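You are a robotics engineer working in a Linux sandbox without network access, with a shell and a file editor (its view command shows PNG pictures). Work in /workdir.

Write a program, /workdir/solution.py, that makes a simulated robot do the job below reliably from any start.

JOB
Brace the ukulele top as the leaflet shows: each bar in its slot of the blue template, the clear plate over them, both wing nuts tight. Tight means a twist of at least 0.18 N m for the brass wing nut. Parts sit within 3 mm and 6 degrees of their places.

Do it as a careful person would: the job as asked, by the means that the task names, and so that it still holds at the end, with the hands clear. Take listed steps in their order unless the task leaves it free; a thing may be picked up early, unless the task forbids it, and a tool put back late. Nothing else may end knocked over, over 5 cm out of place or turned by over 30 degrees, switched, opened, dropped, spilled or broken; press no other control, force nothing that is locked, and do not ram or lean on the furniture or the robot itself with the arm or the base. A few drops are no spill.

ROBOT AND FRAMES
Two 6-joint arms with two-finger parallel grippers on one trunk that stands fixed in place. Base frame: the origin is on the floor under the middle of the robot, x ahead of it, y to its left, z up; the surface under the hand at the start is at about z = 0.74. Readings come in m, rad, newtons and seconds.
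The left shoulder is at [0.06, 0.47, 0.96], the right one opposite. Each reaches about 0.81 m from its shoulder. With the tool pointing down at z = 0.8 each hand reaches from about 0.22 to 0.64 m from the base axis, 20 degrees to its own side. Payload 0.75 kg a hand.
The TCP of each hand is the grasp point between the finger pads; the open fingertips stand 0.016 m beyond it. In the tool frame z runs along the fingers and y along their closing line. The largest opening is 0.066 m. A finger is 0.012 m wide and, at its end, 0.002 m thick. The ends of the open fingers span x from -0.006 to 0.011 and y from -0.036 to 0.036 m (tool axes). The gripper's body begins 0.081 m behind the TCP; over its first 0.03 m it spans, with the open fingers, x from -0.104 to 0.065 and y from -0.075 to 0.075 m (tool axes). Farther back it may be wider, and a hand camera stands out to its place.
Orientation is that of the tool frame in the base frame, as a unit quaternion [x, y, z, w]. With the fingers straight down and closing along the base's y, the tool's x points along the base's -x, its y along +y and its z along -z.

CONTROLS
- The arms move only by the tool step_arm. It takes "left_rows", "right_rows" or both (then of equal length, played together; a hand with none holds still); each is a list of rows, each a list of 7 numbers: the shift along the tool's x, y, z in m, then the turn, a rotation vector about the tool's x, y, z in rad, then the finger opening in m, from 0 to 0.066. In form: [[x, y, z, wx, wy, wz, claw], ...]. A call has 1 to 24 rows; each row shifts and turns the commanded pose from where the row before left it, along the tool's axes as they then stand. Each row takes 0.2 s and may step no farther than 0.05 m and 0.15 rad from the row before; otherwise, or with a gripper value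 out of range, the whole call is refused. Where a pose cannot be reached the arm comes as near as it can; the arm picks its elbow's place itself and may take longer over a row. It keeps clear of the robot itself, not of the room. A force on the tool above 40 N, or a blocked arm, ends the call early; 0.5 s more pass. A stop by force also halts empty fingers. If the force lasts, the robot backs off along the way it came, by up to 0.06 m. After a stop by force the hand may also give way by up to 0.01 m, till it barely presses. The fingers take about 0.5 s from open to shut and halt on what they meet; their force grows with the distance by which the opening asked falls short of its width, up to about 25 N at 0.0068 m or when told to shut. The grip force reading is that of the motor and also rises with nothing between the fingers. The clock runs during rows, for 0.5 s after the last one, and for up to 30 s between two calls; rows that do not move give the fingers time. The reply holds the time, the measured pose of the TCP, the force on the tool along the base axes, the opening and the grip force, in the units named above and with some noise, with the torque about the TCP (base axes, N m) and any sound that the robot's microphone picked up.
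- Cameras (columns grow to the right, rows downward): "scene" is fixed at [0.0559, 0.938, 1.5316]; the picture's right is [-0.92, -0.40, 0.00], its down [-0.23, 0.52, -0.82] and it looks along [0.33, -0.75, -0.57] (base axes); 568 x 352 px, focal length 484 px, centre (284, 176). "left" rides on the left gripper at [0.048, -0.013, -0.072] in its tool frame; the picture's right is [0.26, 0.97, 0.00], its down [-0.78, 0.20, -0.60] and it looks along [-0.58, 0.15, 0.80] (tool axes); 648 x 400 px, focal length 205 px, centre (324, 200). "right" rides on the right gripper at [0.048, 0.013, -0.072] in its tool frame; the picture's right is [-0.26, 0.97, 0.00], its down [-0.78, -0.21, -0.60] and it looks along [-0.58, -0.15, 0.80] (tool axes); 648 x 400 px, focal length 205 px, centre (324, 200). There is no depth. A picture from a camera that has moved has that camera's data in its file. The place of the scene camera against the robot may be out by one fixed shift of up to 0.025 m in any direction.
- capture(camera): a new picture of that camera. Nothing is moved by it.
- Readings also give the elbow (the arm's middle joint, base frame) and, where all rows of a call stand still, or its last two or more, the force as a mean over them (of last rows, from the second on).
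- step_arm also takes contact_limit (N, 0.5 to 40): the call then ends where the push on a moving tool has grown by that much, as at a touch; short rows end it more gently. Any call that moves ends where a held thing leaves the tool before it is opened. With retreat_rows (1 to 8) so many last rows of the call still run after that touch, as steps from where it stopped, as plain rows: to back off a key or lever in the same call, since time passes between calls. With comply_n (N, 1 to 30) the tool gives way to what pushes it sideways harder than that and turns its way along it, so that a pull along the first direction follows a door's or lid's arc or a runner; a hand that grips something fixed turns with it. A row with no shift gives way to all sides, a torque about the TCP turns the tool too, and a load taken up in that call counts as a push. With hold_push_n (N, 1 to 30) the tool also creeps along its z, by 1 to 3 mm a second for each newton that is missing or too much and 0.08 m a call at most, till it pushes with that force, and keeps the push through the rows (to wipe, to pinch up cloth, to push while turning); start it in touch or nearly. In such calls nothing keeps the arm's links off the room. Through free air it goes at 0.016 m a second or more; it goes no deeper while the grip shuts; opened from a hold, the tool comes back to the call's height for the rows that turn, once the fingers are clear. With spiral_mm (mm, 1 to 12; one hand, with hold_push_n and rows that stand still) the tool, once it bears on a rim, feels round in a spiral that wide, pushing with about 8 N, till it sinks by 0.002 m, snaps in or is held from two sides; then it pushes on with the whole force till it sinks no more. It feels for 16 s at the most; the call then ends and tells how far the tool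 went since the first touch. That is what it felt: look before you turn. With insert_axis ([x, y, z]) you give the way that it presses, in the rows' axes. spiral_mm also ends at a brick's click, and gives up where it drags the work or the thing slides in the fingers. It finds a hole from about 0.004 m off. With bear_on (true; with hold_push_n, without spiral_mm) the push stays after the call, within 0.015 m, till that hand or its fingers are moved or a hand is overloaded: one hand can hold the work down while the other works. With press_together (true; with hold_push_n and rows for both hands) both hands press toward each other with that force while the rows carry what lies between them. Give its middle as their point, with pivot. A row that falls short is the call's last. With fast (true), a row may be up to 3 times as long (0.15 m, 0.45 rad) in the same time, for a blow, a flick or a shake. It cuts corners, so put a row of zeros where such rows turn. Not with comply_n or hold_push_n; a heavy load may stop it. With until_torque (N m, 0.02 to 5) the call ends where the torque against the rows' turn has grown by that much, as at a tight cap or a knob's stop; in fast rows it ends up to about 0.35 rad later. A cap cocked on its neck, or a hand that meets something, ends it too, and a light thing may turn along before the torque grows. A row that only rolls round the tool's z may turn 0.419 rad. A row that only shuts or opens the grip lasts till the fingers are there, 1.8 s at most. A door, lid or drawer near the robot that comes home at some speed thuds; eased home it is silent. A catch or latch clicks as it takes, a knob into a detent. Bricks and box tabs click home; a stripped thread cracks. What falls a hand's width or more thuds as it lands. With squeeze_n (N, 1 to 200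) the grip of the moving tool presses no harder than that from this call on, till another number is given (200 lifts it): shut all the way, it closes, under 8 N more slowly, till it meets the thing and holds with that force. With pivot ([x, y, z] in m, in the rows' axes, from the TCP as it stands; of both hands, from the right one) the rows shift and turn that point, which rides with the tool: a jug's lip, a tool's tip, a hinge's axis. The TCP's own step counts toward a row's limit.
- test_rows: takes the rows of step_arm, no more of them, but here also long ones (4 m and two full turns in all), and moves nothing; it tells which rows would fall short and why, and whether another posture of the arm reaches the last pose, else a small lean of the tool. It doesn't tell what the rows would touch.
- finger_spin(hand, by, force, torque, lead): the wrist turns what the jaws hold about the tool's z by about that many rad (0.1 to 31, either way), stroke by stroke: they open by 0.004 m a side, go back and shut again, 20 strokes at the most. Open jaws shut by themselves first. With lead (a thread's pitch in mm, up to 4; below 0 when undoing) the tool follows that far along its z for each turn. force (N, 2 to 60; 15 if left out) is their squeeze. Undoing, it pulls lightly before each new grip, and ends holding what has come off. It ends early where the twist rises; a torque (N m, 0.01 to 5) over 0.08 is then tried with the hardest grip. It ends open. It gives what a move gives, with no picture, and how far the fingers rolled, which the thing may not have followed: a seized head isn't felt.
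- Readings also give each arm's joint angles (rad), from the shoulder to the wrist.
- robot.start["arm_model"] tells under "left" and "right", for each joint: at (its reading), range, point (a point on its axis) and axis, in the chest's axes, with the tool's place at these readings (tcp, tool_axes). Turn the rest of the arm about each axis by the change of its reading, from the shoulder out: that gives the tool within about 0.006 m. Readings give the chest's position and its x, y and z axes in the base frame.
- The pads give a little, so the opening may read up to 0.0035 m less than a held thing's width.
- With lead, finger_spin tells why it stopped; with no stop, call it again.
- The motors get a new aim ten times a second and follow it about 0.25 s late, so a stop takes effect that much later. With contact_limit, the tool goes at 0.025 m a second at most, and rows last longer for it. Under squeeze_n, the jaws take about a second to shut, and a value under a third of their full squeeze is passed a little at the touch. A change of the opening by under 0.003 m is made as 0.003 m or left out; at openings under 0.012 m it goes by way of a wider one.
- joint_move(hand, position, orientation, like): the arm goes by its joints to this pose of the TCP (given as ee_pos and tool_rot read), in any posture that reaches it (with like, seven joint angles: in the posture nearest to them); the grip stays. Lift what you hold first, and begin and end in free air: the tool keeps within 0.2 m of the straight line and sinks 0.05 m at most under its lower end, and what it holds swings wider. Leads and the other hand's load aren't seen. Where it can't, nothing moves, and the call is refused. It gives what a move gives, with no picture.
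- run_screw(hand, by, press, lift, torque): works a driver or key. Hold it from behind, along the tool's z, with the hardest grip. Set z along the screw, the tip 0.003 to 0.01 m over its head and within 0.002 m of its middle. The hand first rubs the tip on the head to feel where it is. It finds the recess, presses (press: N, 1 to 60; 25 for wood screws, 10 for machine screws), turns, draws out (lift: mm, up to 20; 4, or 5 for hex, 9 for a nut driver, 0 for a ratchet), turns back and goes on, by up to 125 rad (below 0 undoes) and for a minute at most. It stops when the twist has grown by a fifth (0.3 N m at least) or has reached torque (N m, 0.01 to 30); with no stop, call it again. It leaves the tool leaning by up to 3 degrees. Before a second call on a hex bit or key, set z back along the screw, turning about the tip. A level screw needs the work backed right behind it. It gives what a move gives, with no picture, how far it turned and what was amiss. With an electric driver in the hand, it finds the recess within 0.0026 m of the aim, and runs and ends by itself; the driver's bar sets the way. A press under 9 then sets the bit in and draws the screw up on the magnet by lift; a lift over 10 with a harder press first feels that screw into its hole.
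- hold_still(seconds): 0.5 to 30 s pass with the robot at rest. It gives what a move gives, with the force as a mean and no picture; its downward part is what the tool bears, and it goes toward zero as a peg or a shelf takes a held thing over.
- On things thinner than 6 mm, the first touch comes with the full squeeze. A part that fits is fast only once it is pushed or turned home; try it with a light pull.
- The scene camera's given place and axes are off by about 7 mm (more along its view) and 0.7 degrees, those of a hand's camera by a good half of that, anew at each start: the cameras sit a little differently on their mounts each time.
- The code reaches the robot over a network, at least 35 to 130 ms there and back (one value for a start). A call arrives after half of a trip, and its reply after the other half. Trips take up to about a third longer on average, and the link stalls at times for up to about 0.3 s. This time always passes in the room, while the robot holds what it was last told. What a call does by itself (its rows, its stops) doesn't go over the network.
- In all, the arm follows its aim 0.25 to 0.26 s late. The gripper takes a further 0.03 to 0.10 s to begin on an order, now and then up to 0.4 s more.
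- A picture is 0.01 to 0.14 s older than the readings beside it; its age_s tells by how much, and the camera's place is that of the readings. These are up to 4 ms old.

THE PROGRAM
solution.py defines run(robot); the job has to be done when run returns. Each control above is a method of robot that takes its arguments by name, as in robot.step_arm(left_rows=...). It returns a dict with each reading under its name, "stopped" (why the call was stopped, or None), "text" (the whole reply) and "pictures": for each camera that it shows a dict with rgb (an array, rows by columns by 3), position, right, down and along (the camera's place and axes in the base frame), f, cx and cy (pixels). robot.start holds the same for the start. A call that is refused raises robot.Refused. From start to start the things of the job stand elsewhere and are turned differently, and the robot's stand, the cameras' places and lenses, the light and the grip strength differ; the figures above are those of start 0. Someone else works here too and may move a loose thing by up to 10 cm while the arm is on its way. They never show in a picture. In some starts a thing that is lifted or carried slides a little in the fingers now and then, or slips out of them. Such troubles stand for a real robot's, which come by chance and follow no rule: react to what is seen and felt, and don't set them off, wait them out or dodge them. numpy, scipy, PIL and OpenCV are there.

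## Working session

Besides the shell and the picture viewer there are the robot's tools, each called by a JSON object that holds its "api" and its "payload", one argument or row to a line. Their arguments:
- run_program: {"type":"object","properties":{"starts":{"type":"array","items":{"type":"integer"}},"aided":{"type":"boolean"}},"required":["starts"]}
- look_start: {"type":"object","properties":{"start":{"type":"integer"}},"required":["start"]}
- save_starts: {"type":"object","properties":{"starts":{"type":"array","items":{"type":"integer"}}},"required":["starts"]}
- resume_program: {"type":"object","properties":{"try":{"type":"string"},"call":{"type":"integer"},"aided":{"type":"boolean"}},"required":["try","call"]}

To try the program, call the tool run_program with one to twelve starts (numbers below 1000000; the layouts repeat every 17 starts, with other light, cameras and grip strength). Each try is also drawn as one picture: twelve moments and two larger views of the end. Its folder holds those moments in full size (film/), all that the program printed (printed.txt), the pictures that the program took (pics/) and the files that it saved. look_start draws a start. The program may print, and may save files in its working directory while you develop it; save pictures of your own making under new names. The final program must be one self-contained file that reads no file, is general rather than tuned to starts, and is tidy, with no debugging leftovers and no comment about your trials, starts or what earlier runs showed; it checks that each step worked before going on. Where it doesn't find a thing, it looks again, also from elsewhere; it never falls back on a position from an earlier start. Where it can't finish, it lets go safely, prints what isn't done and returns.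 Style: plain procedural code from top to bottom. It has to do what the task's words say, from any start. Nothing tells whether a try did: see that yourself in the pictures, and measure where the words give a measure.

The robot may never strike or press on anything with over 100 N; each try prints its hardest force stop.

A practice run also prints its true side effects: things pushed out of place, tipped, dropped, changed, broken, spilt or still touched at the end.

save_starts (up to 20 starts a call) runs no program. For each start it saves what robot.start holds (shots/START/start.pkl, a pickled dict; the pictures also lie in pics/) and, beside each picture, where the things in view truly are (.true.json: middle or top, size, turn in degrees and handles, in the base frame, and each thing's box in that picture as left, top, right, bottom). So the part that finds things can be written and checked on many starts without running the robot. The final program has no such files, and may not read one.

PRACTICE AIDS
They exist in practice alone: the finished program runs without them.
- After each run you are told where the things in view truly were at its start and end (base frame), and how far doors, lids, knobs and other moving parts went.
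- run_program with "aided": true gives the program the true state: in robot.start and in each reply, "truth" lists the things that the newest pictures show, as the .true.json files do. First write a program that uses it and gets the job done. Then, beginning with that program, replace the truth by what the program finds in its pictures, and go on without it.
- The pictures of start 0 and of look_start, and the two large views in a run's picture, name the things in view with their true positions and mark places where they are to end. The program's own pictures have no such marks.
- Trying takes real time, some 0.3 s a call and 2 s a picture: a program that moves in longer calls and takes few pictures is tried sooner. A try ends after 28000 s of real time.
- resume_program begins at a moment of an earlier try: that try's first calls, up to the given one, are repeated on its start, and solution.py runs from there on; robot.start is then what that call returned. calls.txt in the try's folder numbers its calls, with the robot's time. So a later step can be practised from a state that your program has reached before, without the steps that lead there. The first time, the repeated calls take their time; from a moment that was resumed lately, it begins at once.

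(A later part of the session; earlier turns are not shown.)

```bash
cd /workdir; cat src/00_head.py src/10_arm.py src/12_parts.py src/15_room.py
```

```text
"""Brace the ukulele top: seven bars into their slots, the clear plate, two wing nuts.

Lengths are in metres. "World" is the jig's own frame: origin on the table under the
jig's middle, y along the instrument toward its lower bout, z up.
"""
from itertools import product

import cv2
import numpy as np
from scipy import ndimage
from scipy.interpolate import CubicSpline
from scipy.optimize import least_squares
from scipy.spatial.transform import Rotation

MM = 0.001
DEG = np.pi / 180
UP = np.array([0.0, 0.0, 1.0])
DOWN = np.diag([-1.0, 1.0, -1.0])          # tool axes with the fingers straight down
HANDS = ("left", "right")
SIDE = {"left": 1, "right": -1}
OTHER = {"left": "right", "right": "left"}
WIDE = 0.066                               # largest finger opening

JOB = {}                                   # the robot and what is known of the work
ARM = {}                                   # state and calibration of each arm


class Setback(Exception):
    """A step did not work, and may be tried again."""


def turn(vector):
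    return cv2.Rodrigues(np.asarray(vector, float))[0]


def turn_of(matrix):
    return Rotation.from_matrix(matrix).as_rotvec()


def about_x(angle):
    c, s = np.cos(angle), np.sin(angle)
    return np.array([[1, 0, 0], [0, c, -s], [0, s, c]])


def about_y(angle):
    c, s = np.cos(angle), np.sin(angle)
    return np.array([[c, 0, s], [0, 1, 0], [-s, 0, c]])


def about_z(angle):
    c, s = np.cos(angle), np.sin(angle)
    return np.array([[c, -s, 0], [s, c, 0], [0, 0, 1]])


def norm(vectors):
    return np.linalg.norm(vectors, axis=-1)


def unit(vectors):
    return vectors / (norm(vectors)[..., None] + 1e-12)


def compose(a, b):
    """Pose b, given in frame a, expressed in a's parent. A pose is (position, axes)."""
    return a[0] + a[1] @ b[0], a[1] @ b[1]


def invert(pose):
    return -pose[1].T @ pose[0], pose[1].T


def carry(pose, points):
    return pose[0] + points @ pose[1].T


def shifted(pose, shift):
    return pose[0] + shift, pose[1]


def nudged(pose, step):
    """A pose shifted by step[:3] and turned about its own origin by step[3:]."""
    return pose[0] + step[:3], turn(step[3:]) @ pose[1]


def heading_of(pose):
    return np.arctan2(pose[1][1, 0], pose[1][0, 0])


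def difference(a, b):
    """The step that nudges pose b onto pose a."""
    return np.r_[a[0] - b[0], turn_of(a[1] @ b[1].T)]


# ---------------------------------------------------------------- the arms

UPPER_ARM, FOREARM, WRIST_TO_TCP = 0.3059, 0.3000, 0.1997
ELBOW_CRANK = 0.1974
WRIST_AXES = np.array([[0.0, 0, 1], [0, 1, 0], [-1, 0, 0]])
# Joints: waist, upper arm's rise, elbow's bend, forearm roll, wrist pitch, wrist roll.
JOINT_LOW = np.array([-2.9, 0.19, 0.33, -2.0, 0.22, -2.95])
JOINT_HIGH = np.array([2.9, 2.2, 2.5, 2.0, 2.12, 2.95])
DEAD_BAND = np.array([1.3, 11.0, 6.5, 2.5, 3.3, 3.0]) * 1e-3     # half widths, from friction
DROOP = np.array([0.0, 19.0, -5.0, 0.0, -1.0, 0.0]) * 1e-3
RUN_UP = 6e-3                               # least travel of a joint in a careful approach
SPARE = 0.03                                # how far past the limits a joint may be aimed

# Calibration: joint offsets, give under gravity, camera mount, pose of the jig.
OFFSET, GIVE, MOUNT, STAND = slice(0, 6), slice(6, 8), slice(8, 14), slice(14, 20)
PRIOR = np.r_[1e-4, [0.8 * DEG] * 2, [2.5 * DEG] * 3, 0.006, 0.006, [4 * MM] * 3, [0.3 * DEG] * 3,
              0.03, 0.03, 0.006, 0.4 * DEG, 0.4 * DEG, 5 * DEG]


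def shoulder(hand):
    return np.array([0.06, 0.47 * SIDE[hand], 0.96])


def forward(hand, q):
    """Tool pose in the base frame for these joint angles."""
    upper = about_z(q[0]) @ about_y(-q[1])
    fore = upper @ about_y(q[2])
    axes = fore @ about_x(q[3]) @ about_y(q[4]) @ about_x(q[5]) @ WRIST_AXES
    return shoulder(hand) + upper[:, 0] * UPPER_ARM + fore[:, 0] * FOREARM + axes[:, 2] * WRIST_TO_TCP, axes


def inverse(hand, pose):
    """Joint angles for a tool pose in the base frame; a straight arm where it is too far."""
    d = pose[0] - WRIST_TO_TCP * pose[1][:, 2] - shoulder(hand)
    waist = np.arctan2(d[1], d[0])
    bend = np.arccos(np.clip((d @ d - UPPER_ARM ** 2 - FOREARM ** 2) / (2 * UPPER_ARM * FOREARM), -1, 1))
    rise = np.arctan2(d[2], np.hypot(d[0], d[1])) + np.arctan2(FOREARM * np.sin(bend), UPPER_ARM + FOREARM * np.cos(bend))
    rest = (about_z(waist) @ about_y(bend - rise)).T @ pose[1]
    pitch = np.arccos(np.clip(rest[0, 2], -1, 1))
    roll = np.arctan2(rest[1, 2], -rest[2, 2])
    rest = (about_x(roll) @ about_y(pitch)).T @ rest
    return np.array([waist, rise, bend, roll, pitch, np.arctan2(rest[2, 1], rest[1, 1])])


def joint_errors(q, fit):
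    """True joint angles less the ones that are read."""
    errors = fit[OFFSET].copy()
    errors[1] += fit[GIVE][0] * (np.cos(q[1]) - 0.8)
    errors[2] += fit[GIVE][1] * (np.cos(q[2] - q[1]) - 0.9)
    return errors


def jig_in_base(fit):
    return nudged(JOB["jig"], fit[STAND])


def tool_at(hand, q, fit=None):
    """True tool pose in the world for these joint readings."""
    fit = ARM[hand]["fit"] if fit is None else fit
    return compose(invert(jig_in_base(fit)), forward(hand, q + joint_errors(q, fit)))


def joints_for(hand, pose):
    """The joint readings at which the tool truly has this pose in the world."""
    fit = ARM[hand]["fit"]
    q = inverse(hand, compose(jig_in_base(fit), pose))
    return q - joint_errors(q, fit)


def tool(hand):
    return tool_at(hand, ARM[hand]["q"])


def position_jacobian(hand, q):
    here = forward(hand, q)[0]
    return np.array([forward(hand, q + step)[0] - here for step in np.eye(6) * 1e-6]).T / 1e-6


def note(reply):
    """Take in a reply's readings; the finely read position sharpens the joint angles."""
    for hand in HANDS:
        a, mirror = reply[hand + "_joint angles"], -SIDE[hand]
        q = np.array([mirror * a[0], np.pi / 2 - ELBOW_CRANK - a[1], a[3] - ELBOW_CRANK, mirror * a[4], a[5], mirror * a[6]])
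        jac = position_jacobian(hand, q)
        q += np.linalg.solve(jac.T @ jac + 0.04 * np.eye(6), jac.T @ (reply[hand + "_ee_pos"] - forward(hand, q)[0]))
        ARM[hand].update(q=q, angles=[float(angle) for angle in a], gap=reply[hand + "_finger_gap"],
                         force=np.array(reply[hand + "_ft_force"]), torque=np.array(reply[hand + "_torque"]))
    return reply


def take_over(hand):
    """Start from where the arm stands, after the robot has set the commanded pose itself."""
    arm = ARM[hand]
    arm.update(command=forward(hand, arm["q"]), goal=arm["q"].copy(), way=np.zeros(6), squared=False)


def square_up(hand):
    """Name the commanded pose outright, in free air: after a stop it is known only roughly."""
    arm = ARM[hand]
    position, axes = arm["command"]
    note(JOB["robot"].joint_move(hand=hand, position=position.tolist(), like=arm["angles"],
                                 orientation=Rotation.from_matrix(axes).as_quat().tolist()))
    arm["squared"] = True


def pressing(hand):
    return ARM[hand]["force"][2] > 12


def play(hand, aims, opening=None, rest=0, **options):
    """Command a series of joint angles, one row or more for each. False if the torque asked for ended it."""
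    arm = ARM[hand]
    arm["opening"] = float(np.clip(arm["opening"] if opening is None else opening, 0, WIDE))
    rows = []
    for aim in list(aims) + list(aims[-1:]) * rest:
        (start, axes), end = arm["command"], forward(hand, np.clip(aim, JOINT_LOW - SPARE, JOINT_HIGH + SPARE))
        shift, spin = end[0] - start, turn_of(axes.T @ end[1])
        rolls = norm(spin[:2]) + norm(shift) < 1e-7
        count = int(max(norm(shift) / 0.049, norm(spin) / (0.41 if rolls else 0.149))) + 1
        for _ in range(count):
            row = np.r_[axes.T @ shift, spin] / count
            rows.append([*map(float, row * (abs(row) > 1e-8)), arm["opening"]])
            axes = axes @ turn(spin / count)
        arm["command"] = end
    for first in range(0, len(rows), 24):
        reply = note(JOB["robot"].step_arm(**{hand + "_rows": rows[first:first + 24]}, **options))
        if reply["stopped"] or "out of reach" in reply["text"]:
            take_over(hand)
            if "until_torque" in options and "torque" in str(reply["stopped"]):
                return False
            arm["barred"].append(aims[-1])
            raise Setback(f"the {hand} arm stopped: {reply['stopped'] or 'out of reach'}")
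    return True


def follow(hand, path, opening=None, rest=0, **options):
    """Lead the joints along a path, aiming past it by the friction that holds each back."""
    arm = ARM[hand]
    aims = []
    for q in path:
        arm["way"] = np.where(abs(q - arm["goal"]) > 0.3e-3, np.sign(q - arm["goal"]), arm["way"])
        arm["goal"] = q
        aims.append(q + arm["way"] * DEAD_BAND + arm["trim"])
    return play(hand, aims, opening, rest, **options)


def line(hand, start, end, pace):
    """Joint path along the straight line between two poses, in steps of at most pace."""
    step = difference(end, start)
    count = int(max(norm(step[:3]) / pace, norm(step[3:]) / (4 * pace))) + 1
    return [joints_for(hand, nudged(start, step * (i + 1) / count)) for i in range(count)]


def aim_of(hand):
    return tool_at(hand, ARM[hand]["goal"])


def glide(hand, pose, pace=0.012, opening=None, rest=0):
    return follow(hand, line(hand, aim_of(hand), pose, pace), opening, rest)


def set_fingers(hand, opening, rest=1, **options):
    arm = ARM[hand]
    return play(hand, [inverse(hand, arm["command"])], opening, rest, **options)


def approach(hand, pose, back):
    """Come to a pose from a little way back, so that friction holds each joint on a known side.
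    The miss trims the aim of later moves; it is returned."""
    arm = ARM[hand]
    goal = joints_for(hand, pose)
    run_up = joints_for(hand, shifted(pose, back)) - goal
    start = np.where(abs(run_up) > RUN_UP, run_up, np.where(run_up > 1.5e-3, RUN_UP, -RUN_UP))
    run_up *= start * run_up > 0
    follow(hand, [goal + start] * 2 + [goal + 0.6 * run_up + 0.4 * (start - run_up)]
           + [goal + share * run_up for share in (0.33, 0.17, 0.07, 0)])
    short = (goal - arm["q"]) * (not pressing(hand))
    arm["trim"] = np.clip(arm["trim"] + short * np.minimum(0.4 + 50 * abs(short), 0.8), -0.04, 0.04)
    return difference(pose, tool(hand))


def settle(hand, pose, back=0.015 * UP, tolerance=1 * MM, tries=4):
    """Approach a pose in free air until the miss across the way in is within tolerance."""
    for _ in range(tries):
        miss = approach(hand, pose, back)
        along = miss[:3] @ unit(back)
        if pressing(hand) or max(norm(miss[:3] - along * unit(back)), abs(along) / 2, 0.06 * norm(miss[3:])) < tolerance:
            return


def sink(hand, pose, heights):
    """Lower the hand through these heights over a pose, the first two in free air. False as soon as it bears on something."""
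    arm, free = ARM[hand], []
    for height in heights:
        glide(hand, shifted(pose, height * UP), 0.7 * MM)
        borne = arm["force"][2] / 4 + (tool(hand)[0][2] - pose[0][2] - height) / (3 * MM)
        log("  down", height * 1000, (tool(hand)[0] - pose[0] - height * UP) * 1000, arm["force"], borne)
        if len(free) < 2:
            free.append(borne)
        elif borne - np.mean(free) > 1.7:
            return False
    return True


def close_in(hand, pose, pace=3 * MM):
    """Glide to a pose, and make up some of what friction or a load leaves short.
    Where the hand meets something on its way down, it eases off instead."""
    arm = ARM[hand]
    if not pressing(hand):
        glide(hand, pose, pace)
    aim = inverse(hand, arm["command"])
    for share in (0.7, 0.5):
        if norm(pose[0] - tool(hand)[0]) > 1.5 * MM and arm["force"][2] < 7:
            aim = aim + share * (arm["goal"] - arm["q"])
            play(hand, [aim], rest=1)
    if pressing(hand):
        log("  easing", arm["force"])
        play(hand, [inverse(hand, shifted(arm["command"], (arm["force"][2] - 5) / 3 * MM * UP))], rest=1)


# ---------------------------------------------------------------- shapes

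def block(xs, ys, zs):
    """Corners of a box whose extents are given in mm."""
    return np.array([[x, y, z] for z in zs for y in ys for x in xs]) * MM


def frustum(near, far):
    """Corners of the solid between two rectangles, each (xs, ys, z) in mm."""
    return np.vstack([block(xs, ys, [z]) for xs, ys, z in (near, far)])


def prism(profile, width):
    return np.array([[x, y, z] for x, z in profile for y in (-width / 2, width / 2)]) * MM


def cylinder(radius, zs):
    a = np.arange(0, 360, 15) * DEG
    return np.vstack([np.c_[radius * np.cos(a), radius * np.sin(a), z + 0 * a] for z in zs]) * MM


def rounded_block(half, radius):
    """Corners of a box of these half sizes in mm whose edges are rounded."""
    bulge = radius * unit(np.array([[1, 0, 0], [0, 1, 0], [0, 0, 1], [1, 1, 0], [1, 0, 1], [0, 1, 1], [1, 1, 1]]))
    return (block(*[(-1, 1)] * 3)[:, None] * (np.array(half) - radius + bulge)).reshape(-1, 3)


def bar_shape(length, width):
    half = [(length / 2, -6.5), (length / 2, 0.5), (length / 2 - 12, 6.5)]
    return [prism(half + [(-x, z) for x, z in half], width)]


def bottle_shape(radius, height):
    cap = cylinder(0.57 * radius, (0.3 * height, 0.5 * height))
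    return [np.vstack([cylinder(radius, (-0.5 * height, 0.17 * height)), cap[:len(cap) // 2]]), cap]


# Each part has its origin in its middle, x along its length and z up.
NUT_WING = np.array([(5.4, -7.8), (11.2, -6.1), (17, 2.5), (15, 8.5), (10, 7.1), (4.7, -0.3)])
NUT_HUB = -4 * MM * UP
SHAPES = {"long cross bar": bar_shape(108, 9), "short cross bar": bar_shape(84, 9),
          "long brace": bar_shape(88, 7), "short brace": bar_shape(42, 7),
          "wing nut": [cylinder(7.5, (-8.5, 0.5)), prism(NUT_WING, 3.2), prism(NUT_WING * [-1, 1], 3.2)],
          "plate": [rounded_block((85, 10, 9), 2.7)],              # seen by its wooden handle
          "wax bottle": bottle_shape(23, 52), "oil bottle": bottle_shape(14, 80),
          "cleaner bottle": bottle_shape(11, 85), "polish bottle": bottle_shape(19, 100)}
BARS = ("long cross bar", "short cross bar", "long brace", "short brace")
PLATE_SHEET = block((-160, 160), (-42, 42), (-17, -9))
HALF = {kind: np.vstack(parts).max(0) for kind, parts in SHAPES.items()}


def bulk_of(kind):
    return np.vstack(SHAPES[kind] + [PLATE_SHEET] * (kind == "plate"))


# A finger, with y counted outward from its pad, and the rest of the gripper, in the tool frame.
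TIP = np.array([3.4, 0, 16]) * MM
FINGER_END = frustum(((-1.55, 8.3), (0, 1.6), 16), ((-14.2, 15.6), (3.4, 17.3), -20))
FINGER_ROOT = [frustum(((-14.2, 15.6), (3.4, 17.3), -20), ((-22, 30), (6, 23), -49)),
               frustum(((-22, 30), (6, 23), -49), ((-26, 27), (7, 25), -66))]
FINGER = [frustum(((-1.6, 8.3), (0, 1.8), 16), ((-21, 23), (5.5, 26), -40)),
          frustum(((-21, 23), (5.5, 26), -40), ((-24, 31), (6, 26), -52)),
          frustum(((-24, 31), (6, 26), -52), ((-26, 24), (7, 27), -68))]
GRIPPER = [block((-26, 30), (-64, 64), (-81, -102)), block((-104, -45), (-28, 28), (-91, -135)),
           block((34, 65), (-25, 25), (-72, -95)), block((-32, 32), (-32, 32), (-102, -230))]


def both_fingers(parts, gap):
    return [(part + [0, gap / 2, 0]) * [1, side, 1] for side in (-1, 1) for part in parts]


def fill(corners, spacing):
    """A grid of points throughout a solid of eight corners."""
    grid = corners.reshape(2, 2, 2, 3)
    for axis in range(3):
        near, far = grid.take([0], axis), grid.take([1], axis)
        count = int(norm(far - near).max() / spacing) + 2
        grid = np.concatenate([near + (far - near) * share for share in np.linspace(0, 1, count)], axis)
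    return grid.reshape(-1, 3)


FINGER_POINTS = np.vstack([fill(part, 11 * MM) for part in FINGER])
GRIPPER_POINTS = np.vstack([fill(part, 17 * MM) for part in GRIPPER])


# ---------------------------------------------------------------- room to move

BOARD_TOP, BASE_TOP, TEMPLATE_TOP, STUD_TOP = 7 * MM, 27 * MM, 34 * MM, 67 * MM
STUD_Y = 0.146
DECK_EDGE, SHOULDER_RADIUS = np.array([0.17, 0.83]), 0.127          # x and z in the base frame
BOTTLE_ROW = {"wax bottle": -0.03, "oil bottle": 0.045, "cleaner bottle": 0.115, "polish bottle": 0.19}
HERE = (np.zeros(3), np.eye(3))


def solid(corners, pose=HERE, round_=False):
    """An obstacle: the box, or upright cylinder, that holds these points of a posed body."""
    low, high = corners.min(0), corners.max(0)
    return carry(pose, (low + high) / 2), pose[1], (high - low) / 2, round_


def supports():
    """The flat tops that a part may lie on: bench, board, the jig's base, its template, the plate."""
    found = [solid(block((-137, 900), (-900, 900), (-200, 0))), solid(block((-110, 230), (-240, 300), (-50, 7)))]
    found += [solid(block(*extent), JOB["place"]) for extent in (
        ((-100, 100), (-162, 162), (0, 27)), ((-65, 65), (-125, 124), (0, 34)), ((-87, 87), (12, 100), (0, 34)))]
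    return found + [solid(PLATE_SHEET, thing["pose"]) for thing in JOB["things"] if thing["kind"] == "plate" and not thing["hand"]]


def ground(points):
    """The height of what lies under these points."""
    height = np.zeros(points.shape[:-1])
    for middle, axes, half, _ in supports():
        inside = np.all(abs((points - middle) * [1, 1, 0] @ axes)[..., :2] < half[:2], -1)
        height = np.maximum(height, inside * (middle[2] + half[2]))
    return height


def clutter(skip=None):
    """The studs, what stands around the board, and the parts that lie about."""
    found = [solid(cylinder(3, (0, 67)) + [0, y, 0], JOB["place"], True) for y in (-STUD_Y, STUD_Y)]
    found += [solid(block((0, 100), (-180, 243), (0, 290)), (np.array([0.239, 0, 0]), about_y(20 * DEG))),
              solid(block((-100, 170), (-490, -280), (0, 31))), solid(block((170, 300), (-450, -300), (0, 50))),
              solid(block((-60, 600), (415, 900), (0, 105))), solid(block((130, 600), (440, 900), (0, 430)))]
    found += [solid(part, bottle["pose"], True) for bottle in JOB["bottles"] for part in SHAPES[bottle["kind"]]
              if bottle is not skip and not bottle["hand"]]
    return found + [solid(np.vstack(SHAPES[thing["kind"]]), thing["pose"]) for thing in JOB["things"]
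                    if thing is not skip and not thing["hand"]]


def hand_solids(pose, gap):
    return [solid(part, pose) for part in both_fingers(FINGER, gap) + GRIPPER]


def obstacles(hand=None):
    """All that is in a hand's way: with the rest, the other hand and its load."""
    found = supports() + clutter()
    if hand:
        load = load_of(OTHER[hand])
        found += hand_solids(tool(OTHER[hand]), ARM[OTHER[hand]]["gap"])
        found += [solid(bulk_of(load["kind"]), pose_of(load))] if load else []
    return found


def pose_of(thing):
    return compose(tool(thing["hand"]), invert(thing["grip"])) if thing["hand"] else thing["pose"]


def distances(points, solids):
    """Distance from each point to the nearest obstacle, below zero inside it."""
    nearest = np.full(len(points), 0.05)
    low, high = points.min(0), points.max(0)
    for middle, axes, half, round_ in solids:
        reach = abs(axes) @ half + 0.05
        if np.all(middle - reach < high) and np.all(middle + reach > low):
            out = abs((points - middle) @ axes)
            out = np.c_[norm(out[:, :2]), out[:, 2]] - half[1:] if round_ else out - half
            nearest = np.minimum(nearest, norm(np.maximum(out, 0)) + np.minimum(out.max(1), 0))
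    return nearest


def hand_points(opening, thing=None):
    """Points of a gripper and of what it holds, in the tool frame, with the margin that each needs."""
    points = np.vstack(both_fingers([FINGER_POINTS], opening) + [GRIPPER_POINTS])
    margins = 1 * MM + 0.06 * np.minimum(TIP[2] - points[:, 2], 0.1)
    if thing is None:
        return points, margins
    size = HALF[thing["kind"]] / MM
    load = fill(PLATE_SHEET if thing["kind"] == "plate" else block(*np.c_[-size, size]), 14 * MM)
    return np.vstack([points, carry(invert(thing["grip"]), load)]), np.r_[margins, np.zeros(len(load))]


def body_room(hand, q, opening):
    """How much room a hand has to spare toward the robot's own deck and shoulder."""
    pose = forward(hand, q)
    if pose[0][0] > 0.42:
        return 0.05
    points = hand_points(opening)[0]
    at = carry(pose, points)
    deck = norm(np.maximum(at[:, ::2] - DECK_EDGE, 0)) - np.where(points[:, 2] > -0.07, 9 * MM, 18 * MM)
    return min(deck.min(), norm((at - shoulder(hand))[:, :2]).min() - SHOULDER_RADIUS)


def strain(hand, pose, opening=0.025):
    """How awkward a pose is for an arm, the more so near one that it has failed to take;
    infinite where it is out of reach."""
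    q = joints_for(hand, pose)
    spare = np.minimum(q - JOINT_LOW, JOINT_HIGH - q)
    if spare.min() < 0 or body_room(hand, q, opening) < 0:
        return np.inf
    return float(np.exp(-spare / 0.12).sum() + 0.1 * q[3] ** 2) + 10 * sum(abs(q - other).max() < 0.15 for other in ARM[hand]["barred"])


def reachable(hand, pose, opening=0.025):
    return strain(hand, pose, opening) < 10


def clearance(pose, cloud, solids):
    return float((distances(carry(pose, cloud[0]), solids) - cloud[1]).min())


def load_of(hand):
    return next((thing for thing in JOB["things"] + JOB["bottles"] if thing["hand"] == hand), None)


def joint_path(corners, speed):
    path, limits = [], speed * np.array([0.075, 0.075, 0.1, 0.12, 0.12, 0.13])
    for a, b in zip(corners, corners[1:]):
        count = int(np.ceil((abs(b - a) / limits).max() - 1e-6))
        path += [a + (b - a) * (i + 1) / count for i in range(count)]
    return path or [corners[-1]]


def detours(hand, start, end):
    """Lists of poses by way of which a hand may go from start to end: the plain ones first, then some at random."""
    def above(pose, height, shift):
        return shifted(pose, max(height - pose[0][2], 0) * UP + shift)

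    for height, retreat in [(0, 0), (0.09, 0), (0.13, 0), (0.17, 0), (0.15, 0.05), (0.15, -0.05), (0.22, 0), (0.2, 0.1), (0.26, 0.12)]:
        yield [above(pose, height, -retreat * unit(from_shoulder(hand, pose[0]) * [1, 1, 0])) for pose in (start, end)]
    chance = JOB["chance"]
    for _ in range(120):
        middle = nudged(start, chance.uniform(0.2, 0.8) * difference(end, start))
        yield [above(pose, chance.uniform(0.1, 0.24), chance.normal(0, spread, 3) * [1, 1, 0])
               for pose, spread in ((start, 0.025), (middle, 0.08), (end, 0.025))]


def travel(hand, pose, opening=None):
    """Take the hand to a pose by the lowest way that keeps clear of everything. Fingers that are to
    end narrower close first, as they then need less room."""
    if opening is not None and opening < ARM[hand]["gap"] - 5 * MM:
        set_fingers(hand, opening, rest=0)
    gap = max(ARM[hand]["gap"], opening or 0)
    load, ends, solids = load_of(hand), (aim_of(hand), pose), obstacles(hand)
    cloud = hand_points(gap, load)
    rooms = [clearance(end, cloud, solids) for end in ends]
    best = (-0.018, None)
    for count, vias in enumerate(detours(hand, *ends)):
        corners = [ARM[hand]["goal"]] + [np.clip(joints_for(hand, via), JOINT_LOW, JOINT_HIGH) for via in vias] + [joints_for(hand, pose)]
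        spare = 0.0
        for q in joint_path(corners, 0.5):
            at = tool_at(hand, q)
            need = min([0.02] + [room - 2 * MM + 0.15 * norm(difference(at, end) * [1, 1, 1, 0.1, 0.1, 0.1]) for room, end in zip(rooms, ends)])
            spare = min(spare, clearance(at, cloud, solids) - need, body_room(hand, q, gap) + 2 * MM)
            if spare < best[0]:
                break
        if spare > best[0]:
            best = spare, corners
        if best[0] >= -max(0, count - 7) * 0.1 * MM:
            break
    log(*["  detour", count, best[0] * 1000, show(ends[0]), show(ends[1]), np.array(rooms) * 1000] * (count > 8))
    if best[1] is None:
        ARM[hand]["barred"].append(corners[-1])
        raise Setback(f"there is no clear way for the {hand} hand")
    follow(hand, joint_path(best[1], 0.4 if load and load["kind"] == "plate" else 1.0), opening, rest=1)


def rest_pose(hand):
    """Where a hand waits, in the base frame."""
    return np.array([0.27, 0.44 * SIDE[hand], 1.0]), DOWN


def park(hand):
    """Take the hand out of the other's way."""
    pose = compose(invert(JOB["jig"]), rest_pose(hand))
    if norm(tool(hand)[0] - pose[0]) > 0.04:
        travel(hand, pose)
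    if not ARM[hand]["squared"]:
        square_up(hand)
```

```bash
cd /workdir; cat src/28_survey.py src/30_grasp.py
```

```text
# ---------------------------------------------------------------- looking around

BAR_SIDE = [(-0.115, 0.25), (0.0, 0.26), (0.115, 0.26), (0.23, 0.29)]
NUT_SIDE = [(-0.05, -0.225), (0.15, -0.225)]
MIDDLE = [(-0.1, 0.07), (-0.1, -0.1), (0.03, 0.08), (0.03, -0.08), (0.17, 0.09), (0.17, -0.09)]


def gaze(hand, target, distance, heading, pitch=0.0, roll=0.0, ahead=0.3):
    """Tool pose from which the camera has the target in the free part of its picture."""
    axes = about_z(heading) @ about_y(pitch) @ about_x(roll) @ DOWN
    sight = unit(np.array([-ahead, 0.1 * SIDE[hand], 1.0]))
    return target - axes @ (distance * sight + camera_mount(hand)[0]), axes


def from_shoulder(hand, point):
    return point - carry(invert(JOB["jig"]), shoulder(hand))


def bearing(hand, point):
    offset = from_shoulder(hand, point)
    return np.arctan2(offset[1], offset[0])


def nearer_hand(point):
    return min(HANDS, key=lambda hand: norm(from_shoulder(hand, point)))


def look_at(hand, target, distance, heading, sight=-UP):
    """Look at a target, as nearly as reach and room allow along this line of sight and with the
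    hand turned to this heading. Returns a list of the one view, or an empty one."""
    options = []
    for swing in (0, -0.4, 0.4, -0.8, 0.8, -1.3, 1.3, -2, 2):
        for pitch in np.arange(-0.9, 0.76, 0.15):
            for roll in np.arange(-0.75, 0.76, 0.25):
                for farther in (0, 0.03, 0.07):
                    pose = gaze(hand, target, distance + farther, heading + swing, pitch, roll, 0.23)
                    seen = unit(target - carry(pose, ARM[hand]["mount"][0]))
                    options.append((norm(seen - sight) + 0.25 * abs(swing) + 5 * farther, pose))
    cloud, solids = hand_points(WIDE), obstacles(hand)
    for _, pose in sorted(options, key=lambda option: option[0]):
        if reachable(hand, pose, WIDE) and clearance(pose, cloud, solids) > 0.02:
            travel(hand, pose, WIDE)
            return [look(hand)]
    return []


def look_from_both_sides(hand, pose, distance=0.15, swing=0.0):
    """Two close views of a part, from either side of its length."""
    park(OTHER[hand])
    across = about_z(heading_of(pose) + swing)[:, 1]
    sights = [unit(0.65 * side * across - UP) for side in (1, -1)]
    return [view for sight in sights for view in look_at(hand, pose[0], distance, bearing(hand, pose[0]), sight)]


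def scan(hand, spots, swing):
    """Look down twice at each of those spots of the bench that are on this hand's side."""
    spots = [np.array([x, y, 0.01]) for x, y in spots]
    spots = [spot for spot in spots if nearer_hand(spot) == hand]
    if spots:
        park(OTHER[hand])
    return ([view for spot in spots for view in look_at(hand, spot, 0.21, swing - SIDE[hand] * np.pi / 2)]
            + [view for spot in spots[::-1] for view in look_at(hand, spot, 0.19, swing)])


def forget(thing):
    """Strike a part from the known things; the search for it will start where it was."""
    JOB["last"], thing["hand"] = pose_of(thing)[0], None
    JOB["things"] = [other for other in JOB["things"] if other is not thing]


def loose(kind):
    return [thing for thing in JOB["things"] if thing["kind"] == kind and not thing["done"]]


def next_part(kind):
    """The part of this kind to work on. If none is known, it is searched for, first where one
    was last, then over the whole bench, each time from other sides."""
    views, spots = [], BAR_SIDE + MIDDLE + NUT_SIDE
    for sweep, least in enumerate((0.6, 0.55, 0.42)):
        if loose(kind):
            break
        if sweep:
            JOB["things"] = [thing for thing in JOB["things"] if thing["done"] or thing["hand"] or thing["kind"] == "plate"]
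        nearest = [JOB["last"][:2]] + sorted(spots, key=lambda spot: norm(spot - JOB["last"][:2]))[:3]
        views += [view for hand in HANDS for view in scan(hand, spots if sweep else nearest, 0.7 * (sweep % 2) - 0.35 * sweep)]
        search_bench(views, least)
    if not loose(kind):
        JOB["barren"] = []
        raise Setback(f"no {kind} is to be seen")
    return max(loose(kind), key=lambda thing: (bool(thing["hand"]), thing["tries"] > 0, thing["pose"][1][2, 2] > 0.9, thing["share"]))


def study(hand, thing):
    """Make sure from close by that a part is there, and of how it lies."""
    kind, pose = thing["kind"], thing["pose"]
    views = look_from_both_sides(hand, pose, 0.2 if kind == "plate" else 0.15)
    for again in (False, True):
        if again:
            views += look_from_both_sides(hand, pose, 0.17, 0.9)
        near = [pose] + [guess for swing in (0, -0.25, 0.25)[:1 + 2 * again] for guess in guesses(kind, pose[0], heading_of(pose) + swing)]
        found, share = examine(views, kind, near, (16 if again else 8) * MM)
        log("study", kind, show(found), share, true_near(kind, found[0]))
        if share > (0.5 if again else 0.68):
            thing.update(pose=grounded(kind, found), share=max(share, thing["share"]))
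            return
    if not thing["tries"] and thing["share"] < 0.7:
        JOB["barren"].append(pose[0])
    forget(thing)
    raise Setback(f"the {kind} is not where it was seen")


# ---------------------------------------------------------------- getting ready

def begin(robot):
    JOB.clear()
    JOB.update(robot=robot, jig=(np.array([0.4, 0.0, 0.74]), np.eye(3)), place=HERE, filled=[], things=[], barren=[],
               last=np.zeros(3), chance=np.random.default_rng(0))
    JOB["bottles"] = [{"kind": kind, "pose": (np.array([x, 0.34, HALF[kind][2]]), np.eye(3)), "hand": None, "home": None}
                      for kind, x in BOTTLE_ROW.items()]
    for hand in HANDS:
        ARM[hand] = {"fit": np.zeros(len(PRIOR)), "sightings": [], "tips": [], "barred": [], "opening": WIDE, "trim": DROOP.copy()}
    note(robot.start)
    for hand in HANDS:
        take_over(hand)
        picture = robot.start["pictures"][hand]
        axes = Rotation.from_matrix(np.array([picture["right"], picture["down"], picture["along"]]).T).as_matrix()
        ARM[hand]["mount"] = compose(invert(ARM[hand]["command"]), (np.array(picture["position"]), axes))


def locate_jig():
    """Find the jig roughly, from where the hands are or else from above the bench's middle."""
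    guess = JOB["jig"]
    for hand, y in [(None, 0), ("left", 0.12), ("right", -0.12), ("left", -0.03), ("right", 0.03)]:
        if hand:
            park(OTHER[hand])
            travel(hand, gaze(hand, np.array([0, y, 0.03]), 0.33, 0.0, ahead=0.4))
        found = []
        for view in map(look, [hand] if hand else HANDS):
            read = compose(guess, view["camera"])
            found.append((search_jig(view, 0.25)[0], compose(read, invert(view["camera"]))))
        agree, pose = max(found, key=lambda sighting: sighting[0])
        log("jig", agree, show(pose))
        if agree >= 80:
            JOB["jig"] = np.r_[pose[0][:2], guess[0][2]], about_z(heading_of(pose))
            return
    raise Setback("the jig is not to be seen")


def learn_arm(hand):
    """Look at the jig from postures far apart, and fit the arm's errors to what is seen."""
    park(OTHER[hand])
    arm, cloud, solids = ARM[hand], hand_points(WIDE), obstacles(hand)
    poses = [gaze(hand, 0.03 * UP, distance, bearing(hand, np.zeros(3)) + heading, pitch, roll)
             for distance in (0.19, 0.26) for heading in (-1.8, -0.9, 0, 0.9, 1.8)
             for pitch in (-0.4, 0, 0.35) for roll in (-0.45, 0, 0.45)]
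    poses = [pose for pose in poses if reachable(hand, pose, WIDE) and clearance(pose, cloud, solids) > 0.04]
    spread = np.array([joints_for(hand, pose) for pose in poses]) * [4, 3, 2, 1.5, 1.5, 0.6]
    order = [int(np.argmin(norm(spread - spread.mean(0))))]
    while len(order) < 14:
        order.append(int(np.argmax(np.min([norm(spread - spread[i]) for i in order], 0))))
    views = []
    for i in sorted(order[:8], key=lambda i: spread[i, 5]) + order[8:]:
        travel(hand, poses[i])
        views.append(look(hand))
        find_fingertips(hand, views)
        calibrate(hand)
        views[-1].update(camera=camera_at(hand, arm["q"]), clear=clear_of_fingers(views[-1]))
        trial = dict(views[-1])
        agree, share, information = search_jig(trial, 0.06) if len(arm["sightings"]) < 5 else track_jig(trial, (8, 6, 4, 3, 2, 2), (0.01, 0.03))
        log("calib", hand, agree, round(share, 2), difference(trial["camera"], views[-1]["camera"]) * 1000, len(arm["tips"]))
        if agree >= 100 and share > 0.35:
            doubt = 6 * np.linalg.inv(information) + np.diag(np.repeat([0.35 * MM, 0.06 * DEG], 3) ** 2)
            arm["sightings"].append((arm["q"], trial["camera"], np.linalg.cholesky(np.linalg.inv(doubt)).T))
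            calibrate(hand)
        if len(arm["sightings"]) >= 8 and arm["tips"]:
            break
    if len(arm["sightings"]) < 5 or not arm["tips"]:
        raise Setback(f"the {hand} camera shows too little of the jig or of the fingers")
    for view in views:
        view["camera"] = camera_at(hand, view["q"])
    return views


def get_ready():
    """Find the jig, calibrate both arms on it, and find the parts."""
    if not any(ARM[hand]["sightings"] for hand in HANDS):
        locate_jig()
    for hand in HANDS:
        park(hand)
    views = []
    for hand in ("right", "left"):
        views += learn_arm(hand) + scan(hand, BAR_SIDE + NUT_SIDE, 0.0)
    search_bench(views, 0.55)
    next_part("plate")


# ---------------------------------------------------------------- taking hold

PAD_GIVE = 1.1 * MM                         # the opening reads this much under a held part's width
LEANS = np.arange(-49, 50, 7) * DEG
SKEWS = np.arange(-35, 36, 7) * DEG
TWISTS = np.array([-50, -35, -18, 18, 35, 50]) * DEG


def grip_at(point, up, across, lean):
    """Tool pose in a part's frame: fingertips at the point, closing along across, coming from up
    and leaning about the closing line."""
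    along = -turn(lean * across) @ up
    axes = np.c_[np.cross(across, along), across, along]
    return point - axes @ TIP, axes


def nut_grips(up, skews):
    """A nut is held by its wing tips, by the hub's sides if it stands, or by the hub's faces if it lies."""
    found, normal = [], unit(up * [0, 1, 1])
    for flip in (1, -1):
        for lean in LEANS:
            dip = abs(np.sin(lean)) * MM
            if up[2] > 0.9:
                sides = grip_at((3 * dip - 5.5 * MM) * UP, UP, np.array([0.0, flip, 0]), lean)
                found.append((lean ** 2, sides if abs(lean) > DEG else (sides[0] * UP, sides[1]), 15 * MM, 6 * MM))
            for skew in skews:
                price, swing = 1 + lean ** 2 + (skew / 0.3) ** 2, turn(skew * np.cross(normal, [1, 0, 0]))
                wings = grip_at(2.5 * (MM * UP + dip * normal), swing @ normal, flip * swing[:, 0], lean)
                beyond = 3.5 * MM + HALF["wing nut"][0] * abs(wings[1][0, 2])
                found.append((price + 8 * (1 - swing @ normal @ up), shifted(wings, beyond * wings[1][:, 2]), 34 * MM, 5 * MM))
                if abs(up[2]) < 0.8:
                    level = unit(UP - up * up[2])
                    swing = turn(skew * np.cross(up, level))
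                    faces = grip_at(NUT_HUB + up * (2 * dip + (2 - 5 * abs(up[2])) * MM), swing @ up, flip * swing @ level, lean)
                    found.append((price, faces, abs(faces[1][2, 1]) * 9 * MM + norm(faces[1][:2, 1]) * 15 * MM, 5.5 * MM))
    return found


def grips(kind, up, skews=SKEWS, places=9, twists=(0.0,)):
    """Ways to hold a part from the side that faces along up (in its own frame), cheapest first.
    The hand may lean along the part, be skewed across it, or be twisted so that the jaws turn it.
    Each is its price, the grip, the width between the fingers, and how deep they go."""
    if kind == "wing nut":
        return sorted(nut_grips(up, skews), key=lambda option: option[0])
    half, found = HALF[kind], []
    face = 1 + int(abs(up[2]) > abs(up[1]))
    normal = np.eye(3)[face] * np.sign(up[face])
    depth = 15 * MM if kind == "plate" else min(8.5 * MM, 2 * half[face] - 1.5 * MM)
    offsets = np.linspace(-1, 1, places) * (half[0] - 10 * MM) * (places > 1)
    for skew, twist, lean, flip in product(skews, twists, LEANS, (1, -1)):
        top, across = (turn(twist * normal) @ about_x(skew) @ axis for axis in (normal, np.cross(normal, [flip, 0, 0])))
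        edge, side = about_z(abs(skew))[:2, :2] @ [half[face], half[3 - face]]
        grip = grip_at(top * (edge - depth + 5 * MM * abs(np.sin(lean))), top, across, lean)
        price = lean ** 2 + (skew / 0.25) ** 2 + (twist / 0.5) ** 2 + 2 * (1 - top @ up)
        width = 2 * side / np.cos(twist) + 12 * MM * abs(np.tan(twist))
        found += [(price + ((abs(offset) - 11 * MM * (normal[2] < 1)) / 0.06) ** 2, shifted(grip, [offset, 0, 0]), width, depth) for offset in offsets]
    return sorted(found, key=lambda option: option[0])


def squared(kind, grip, gap=None):
    """The grip once the jaws are shut: they centre the part and turn two of its sides to the pads,
    or jam on two edges. The gap between them tells which. A nut's wing tips stay as they are."""
    position, axes = invert(grip)
    half = HALF[kind]
    spans = list(np.diag(half))
    if gap is not None and kind in BARS:
        spans += [half * [0, 1, 1], half * [0, 1, -1]]
    span = min(spans, key=lambda span: np.arccos(min(abs(axes[1] @ unit(span)), 1))
               + (0 if gap is None else min(abs(2 * norm(span) - PAD_GIVE - gap) / (3 * MM), 1.0)))
    axis = axes @ unit(span) * np.sign(axes[1] @ span)
    swing = turn(np.cross(axis, [0, 1, 0]) / np.sinc(np.arccos(min(axis[1], 1)) / np.pi))
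    if kind == "wing nut" and span[0]:
        swing = np.eye(3)
    middle = axes @ NUT_HUB * (kind == "wing nut")
    return invert((TIP + (swing @ (position + middle - TIP)) * [1, 0, 1] - swing @ middle, swing @ axes))


def fit_fingers(pose, width, depth, floors, others):
    """The widest opening and the deepest reach for which there is room at a grasp:
    their price, the opening, and how far short of the full depth the fingers stay."""
    options = [(extra + 8 * MM / (depth - short), width + spare * MM, short)
               for spare, extra in ((16, 0), (10, 0.3), (6, 1), (3.5, 2)) for short in np.linspace(0, depth - 1.2 * MM, int(depth / (1.3 * MM)) + 1)]
    best = (np.inf, None, None)
    for price, opening, short in options[-1:] + sorted(options[:-1]):
        if price < best[0]:
            at, (points, margins) = shifted(pose, short * UP), hand_points(opening)
            room = distances(carry(at, points), others)
            if np.all(room > 0.35 * margins - 0.5 * MM) and clearance(at, (points, margins), floors) > -0.7 * MM:
                best = min(best, (price + 0.5 * max(0.0, 3 * MM - (room - margins).min()) / MM, opening, short), key=lambda option: option[0])
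            elif best[1] is None:
                break
    return best


def turned_by_jaws(kind, pose, jaws):
    """Where a bar lies once jaws that stand twisted to it have shut."""
    tip = carry(jaws, TIP)
    twist = (np.arctan2(jaws[1][1, 1], jaws[1][0, 1]) - heading_of(pose)) % np.pi - np.pi / 2
    return compose((tip, about_z(twist)), shifted(pose, -tip)) if abs(twist) > 10 * DEG and kind != "wing nut" else pose


def choose_grip(thing, sequel, twists=(0.0,)):
    """The cheapest way to pick a part up; sequel(hand, grip) prices what is then to be done with it.
    Returns the price, hand, grip, opening, and the depth of the hold; an infinite price if there is none."""
    kind, up = thing["kind"], thing["pose"][1][2]
    floors, others, best = supports(), clutter(thing), (np.inf, None)
    for price, grip, width, depth in grips(kind, up, twists=twists):
        if price + 0.5 > best[0]:
            break
        pose = compose(thing["pose"], grip)
        if any(twists) and distances(spine(kind, turned_by_jaws(kind, thing["pose"], pose)) + 2 * MM * UP, floors + others).min() < 5 * MM:
            continue
        for hand in HANDS:
            total = price + strain(hand, pose, width + 16 * MM) + 0.3 * thing["tries"] * JOB["chance"].random()
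            if total + 0.5 < best[0] and total + 0.5 + sequel(hand, squared(kind, grip)) < best[0]:
                extra, opening, short = fit_fingers(pose, width, depth, floors, others)
                if total + extra < best[0] and reachable(hand, shifted(pose, 0.04 * UP), opening):
                    final = shifted(grip, short * up)
                    total += extra + sequel(hand, squared(kind, final))
                    best = min(best, (total, hand, final, opening, depth - short), key=lambda option: option[0])
    log("plan", kind, best[0], *([best[1], show(best[2]), best[3] * 1000, best[4] * 1000] if best[1] else []))
    return best


def refine(kind, pose, view, height=1 * MM):
    """The pose of a part that should be just ahead of the fingers, and the share that agrees."""
    swing = 3 * MM / HALF[kind][0]
    turned = [nudged(pose, np.r_[0, 0, 0, 0, 0, angle]) for angle in np.linspace(-swing, swing, 5)]
    tint = tint_of(kind, pose[0])
    _, start = search_body([view], SHAPES[kind], turned, tint, level_shifts(7 * MM, 0.75 * MM))[0]
    spread = np.array([5 * MM, 5 * MM, height, 0.7 * DEG, 0.7 * DEG, swing])
    found, share, _ = fit_body([view], SHAPES[kind], start, tint, (4, 3, 2, 2), spread, slack=0.1 * MM)
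    log("refine", kind, show(found), share, difference(found, pose)[:3] * 1000, true_near(kind, found[0]))
    return found, share


def shut_on(hand, kind, pose):
    """Shut the jaws on a part at this pose. Returns the grip, or None if they hold nothing."""
    set_fingers(hand, 0)
    log("gap", kind, ARM[hand]["gap"] * 1000, difference(aim_of(hand), tool(hand))[:3] * 1000, ARM[hand]["force"])
    return squared(kind, compose(invert(pose), tool(hand)), ARM[hand]["gap"]) if ARM[hand]["gap"] > 3 * MM else None


def withdraw(hand, opening, way=UP):
    """Open the fingers and draw them away."""
    set_fingers(hand, opening)
    path = line(hand, tool(hand), shifted(tool(hand), 0.04 * way), 8 * MM)
    follow(hand, [np.clip(q, JOINT_LOW, JOINT_HIGH) for q in path])


def grasp(thing, hand, grip, opening, depth):
    """Take hold of a part where it lies. Glare can hide it from above; if it does so again, with the
    part just seen from both sides, the hand goes by those views."""
    kind = thing["kind"]
    thing["tries"] += 1
    park(OTHER[hand])
    travel(hand, shifted(compose(thing["pose"], grip), 0.035 * UP), opening)
    found, share = refine(kind, thing["pose"], look(hand))
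    thing["hidden"] = share < 0.4 and not thing.get("hidden")
    if thing["hidden"]:
        raise Setback(f"the {kind} does not show between the fingers")
    if share >= 0.4:
        thing["pose"] = found
    pose = compose(thing["pose"], grip)
    settle(hand, shifted(pose, 0.016 * UP), tolerance=min(1.5 * MM, (opening - 4 * MM) / 14))
    close_in(hand, shifted(pose, -0.5 * max(0.0, 5 * MM - depth) * UP))
    grip = shut_on(hand, kind, turned_by_jaws(kind, thing["pose"], pose))
    if grip is None:
        withdraw(hand, opening)
        if thing["share"] < 0.65:
            JOB["barren"].append(thing["pose"][0])
            forget(thing)
        raise Setback(f"the fingers missed the {kind}")
    thing.update(hand=hand, grip=grip)


def rolls_for_gap(kind, pose, gap):
    """The turns about its length by which a held part may differ from this pose: a bar may be a
    quarter turn round, if the gap between the fingers suits that."""
    width = 2 * HALF[kind][[2, 1]] @ abs(pose[1][1, 1:])
    return (0, np.pi / 2, -np.pi / 2) if kind in BARS and abs(width - PAD_GIVE - gap) < 1.2 * MM else (0,)


def inspect_grip(thing, view):
    """Make sure that a part is still held, and fit its outline in the hand's own picture."""
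    kind, pose = thing["kind"], invert(thing["grip"])
    if view["gap"] < 3 * MM:
        raise Setback(f"the {kind} has slipped out")
    own, parts, tint = [{**view, "camera": camera_mount(view["hand"])}], SHAPES[kind], tint_of(kind)
    along = unit(np.array([pose[1][0, 0], 0, pose[1][2, 0]]) if kind != "wing nut" else np.array([1.0, 0, 0]))
    frame = None, np.c_[along, [0, 1, 0], np.cross(along, [0, 1, 0])]
    found, share, _ = fit_body(own, parts, pose, tint, (8, 6, 4, 3, 2, 2), spread_of(frame, (4, 0.4, 0.8), (1.5, 0.8, 0.7)), slack=0.05 * MM)
    if share < 0.7:
        tipped = [compose((TIP, about_y(angle * DEG)), (pose[0] - TIP, pose[1] @ about_x(roll)))
                  for angle in range(-30, 31, 3) for roll in rolls_for_gap(kind, pose, view["gap"])]
        shifts = level_grid(np.arange(-14, 15) * MM, np.arange(-4, 7, 2) * MM, 0.0).reshape(-1, 3) @ frame[1][:, [0, 2, 1]].T
        _, start = search_body(own, parts, tipped, tint, shifts)[0]
        slid, better, _ = fit_body(own, parts, start, tint, (4, 3, 2, 2), spread_of(frame, (3, 0.4, 1.5), (1.5, 2, 0.7)), slack=0.05 * MM)
        log("  slid?", better, difference(slid, pose) * 1000)
        if better > share + 0.15:
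            found, share = slid, better
    log("grip", kind, share, difference(found, pose) * 1000, show(compose(tool(view["hand"]), found)), true_near(kind, pose_of(thing)[0]))
    if share > 0.4:
        thing["grip"] = invert(found)


def lift(thing):
    hand = thing["hand"]
    glide(hand, shifted(aim_of(hand), 0.04 * UP), (4 if thing["kind"] == "plate" else 8) * MM)
    inspect_grip(thing, look(hand))
```

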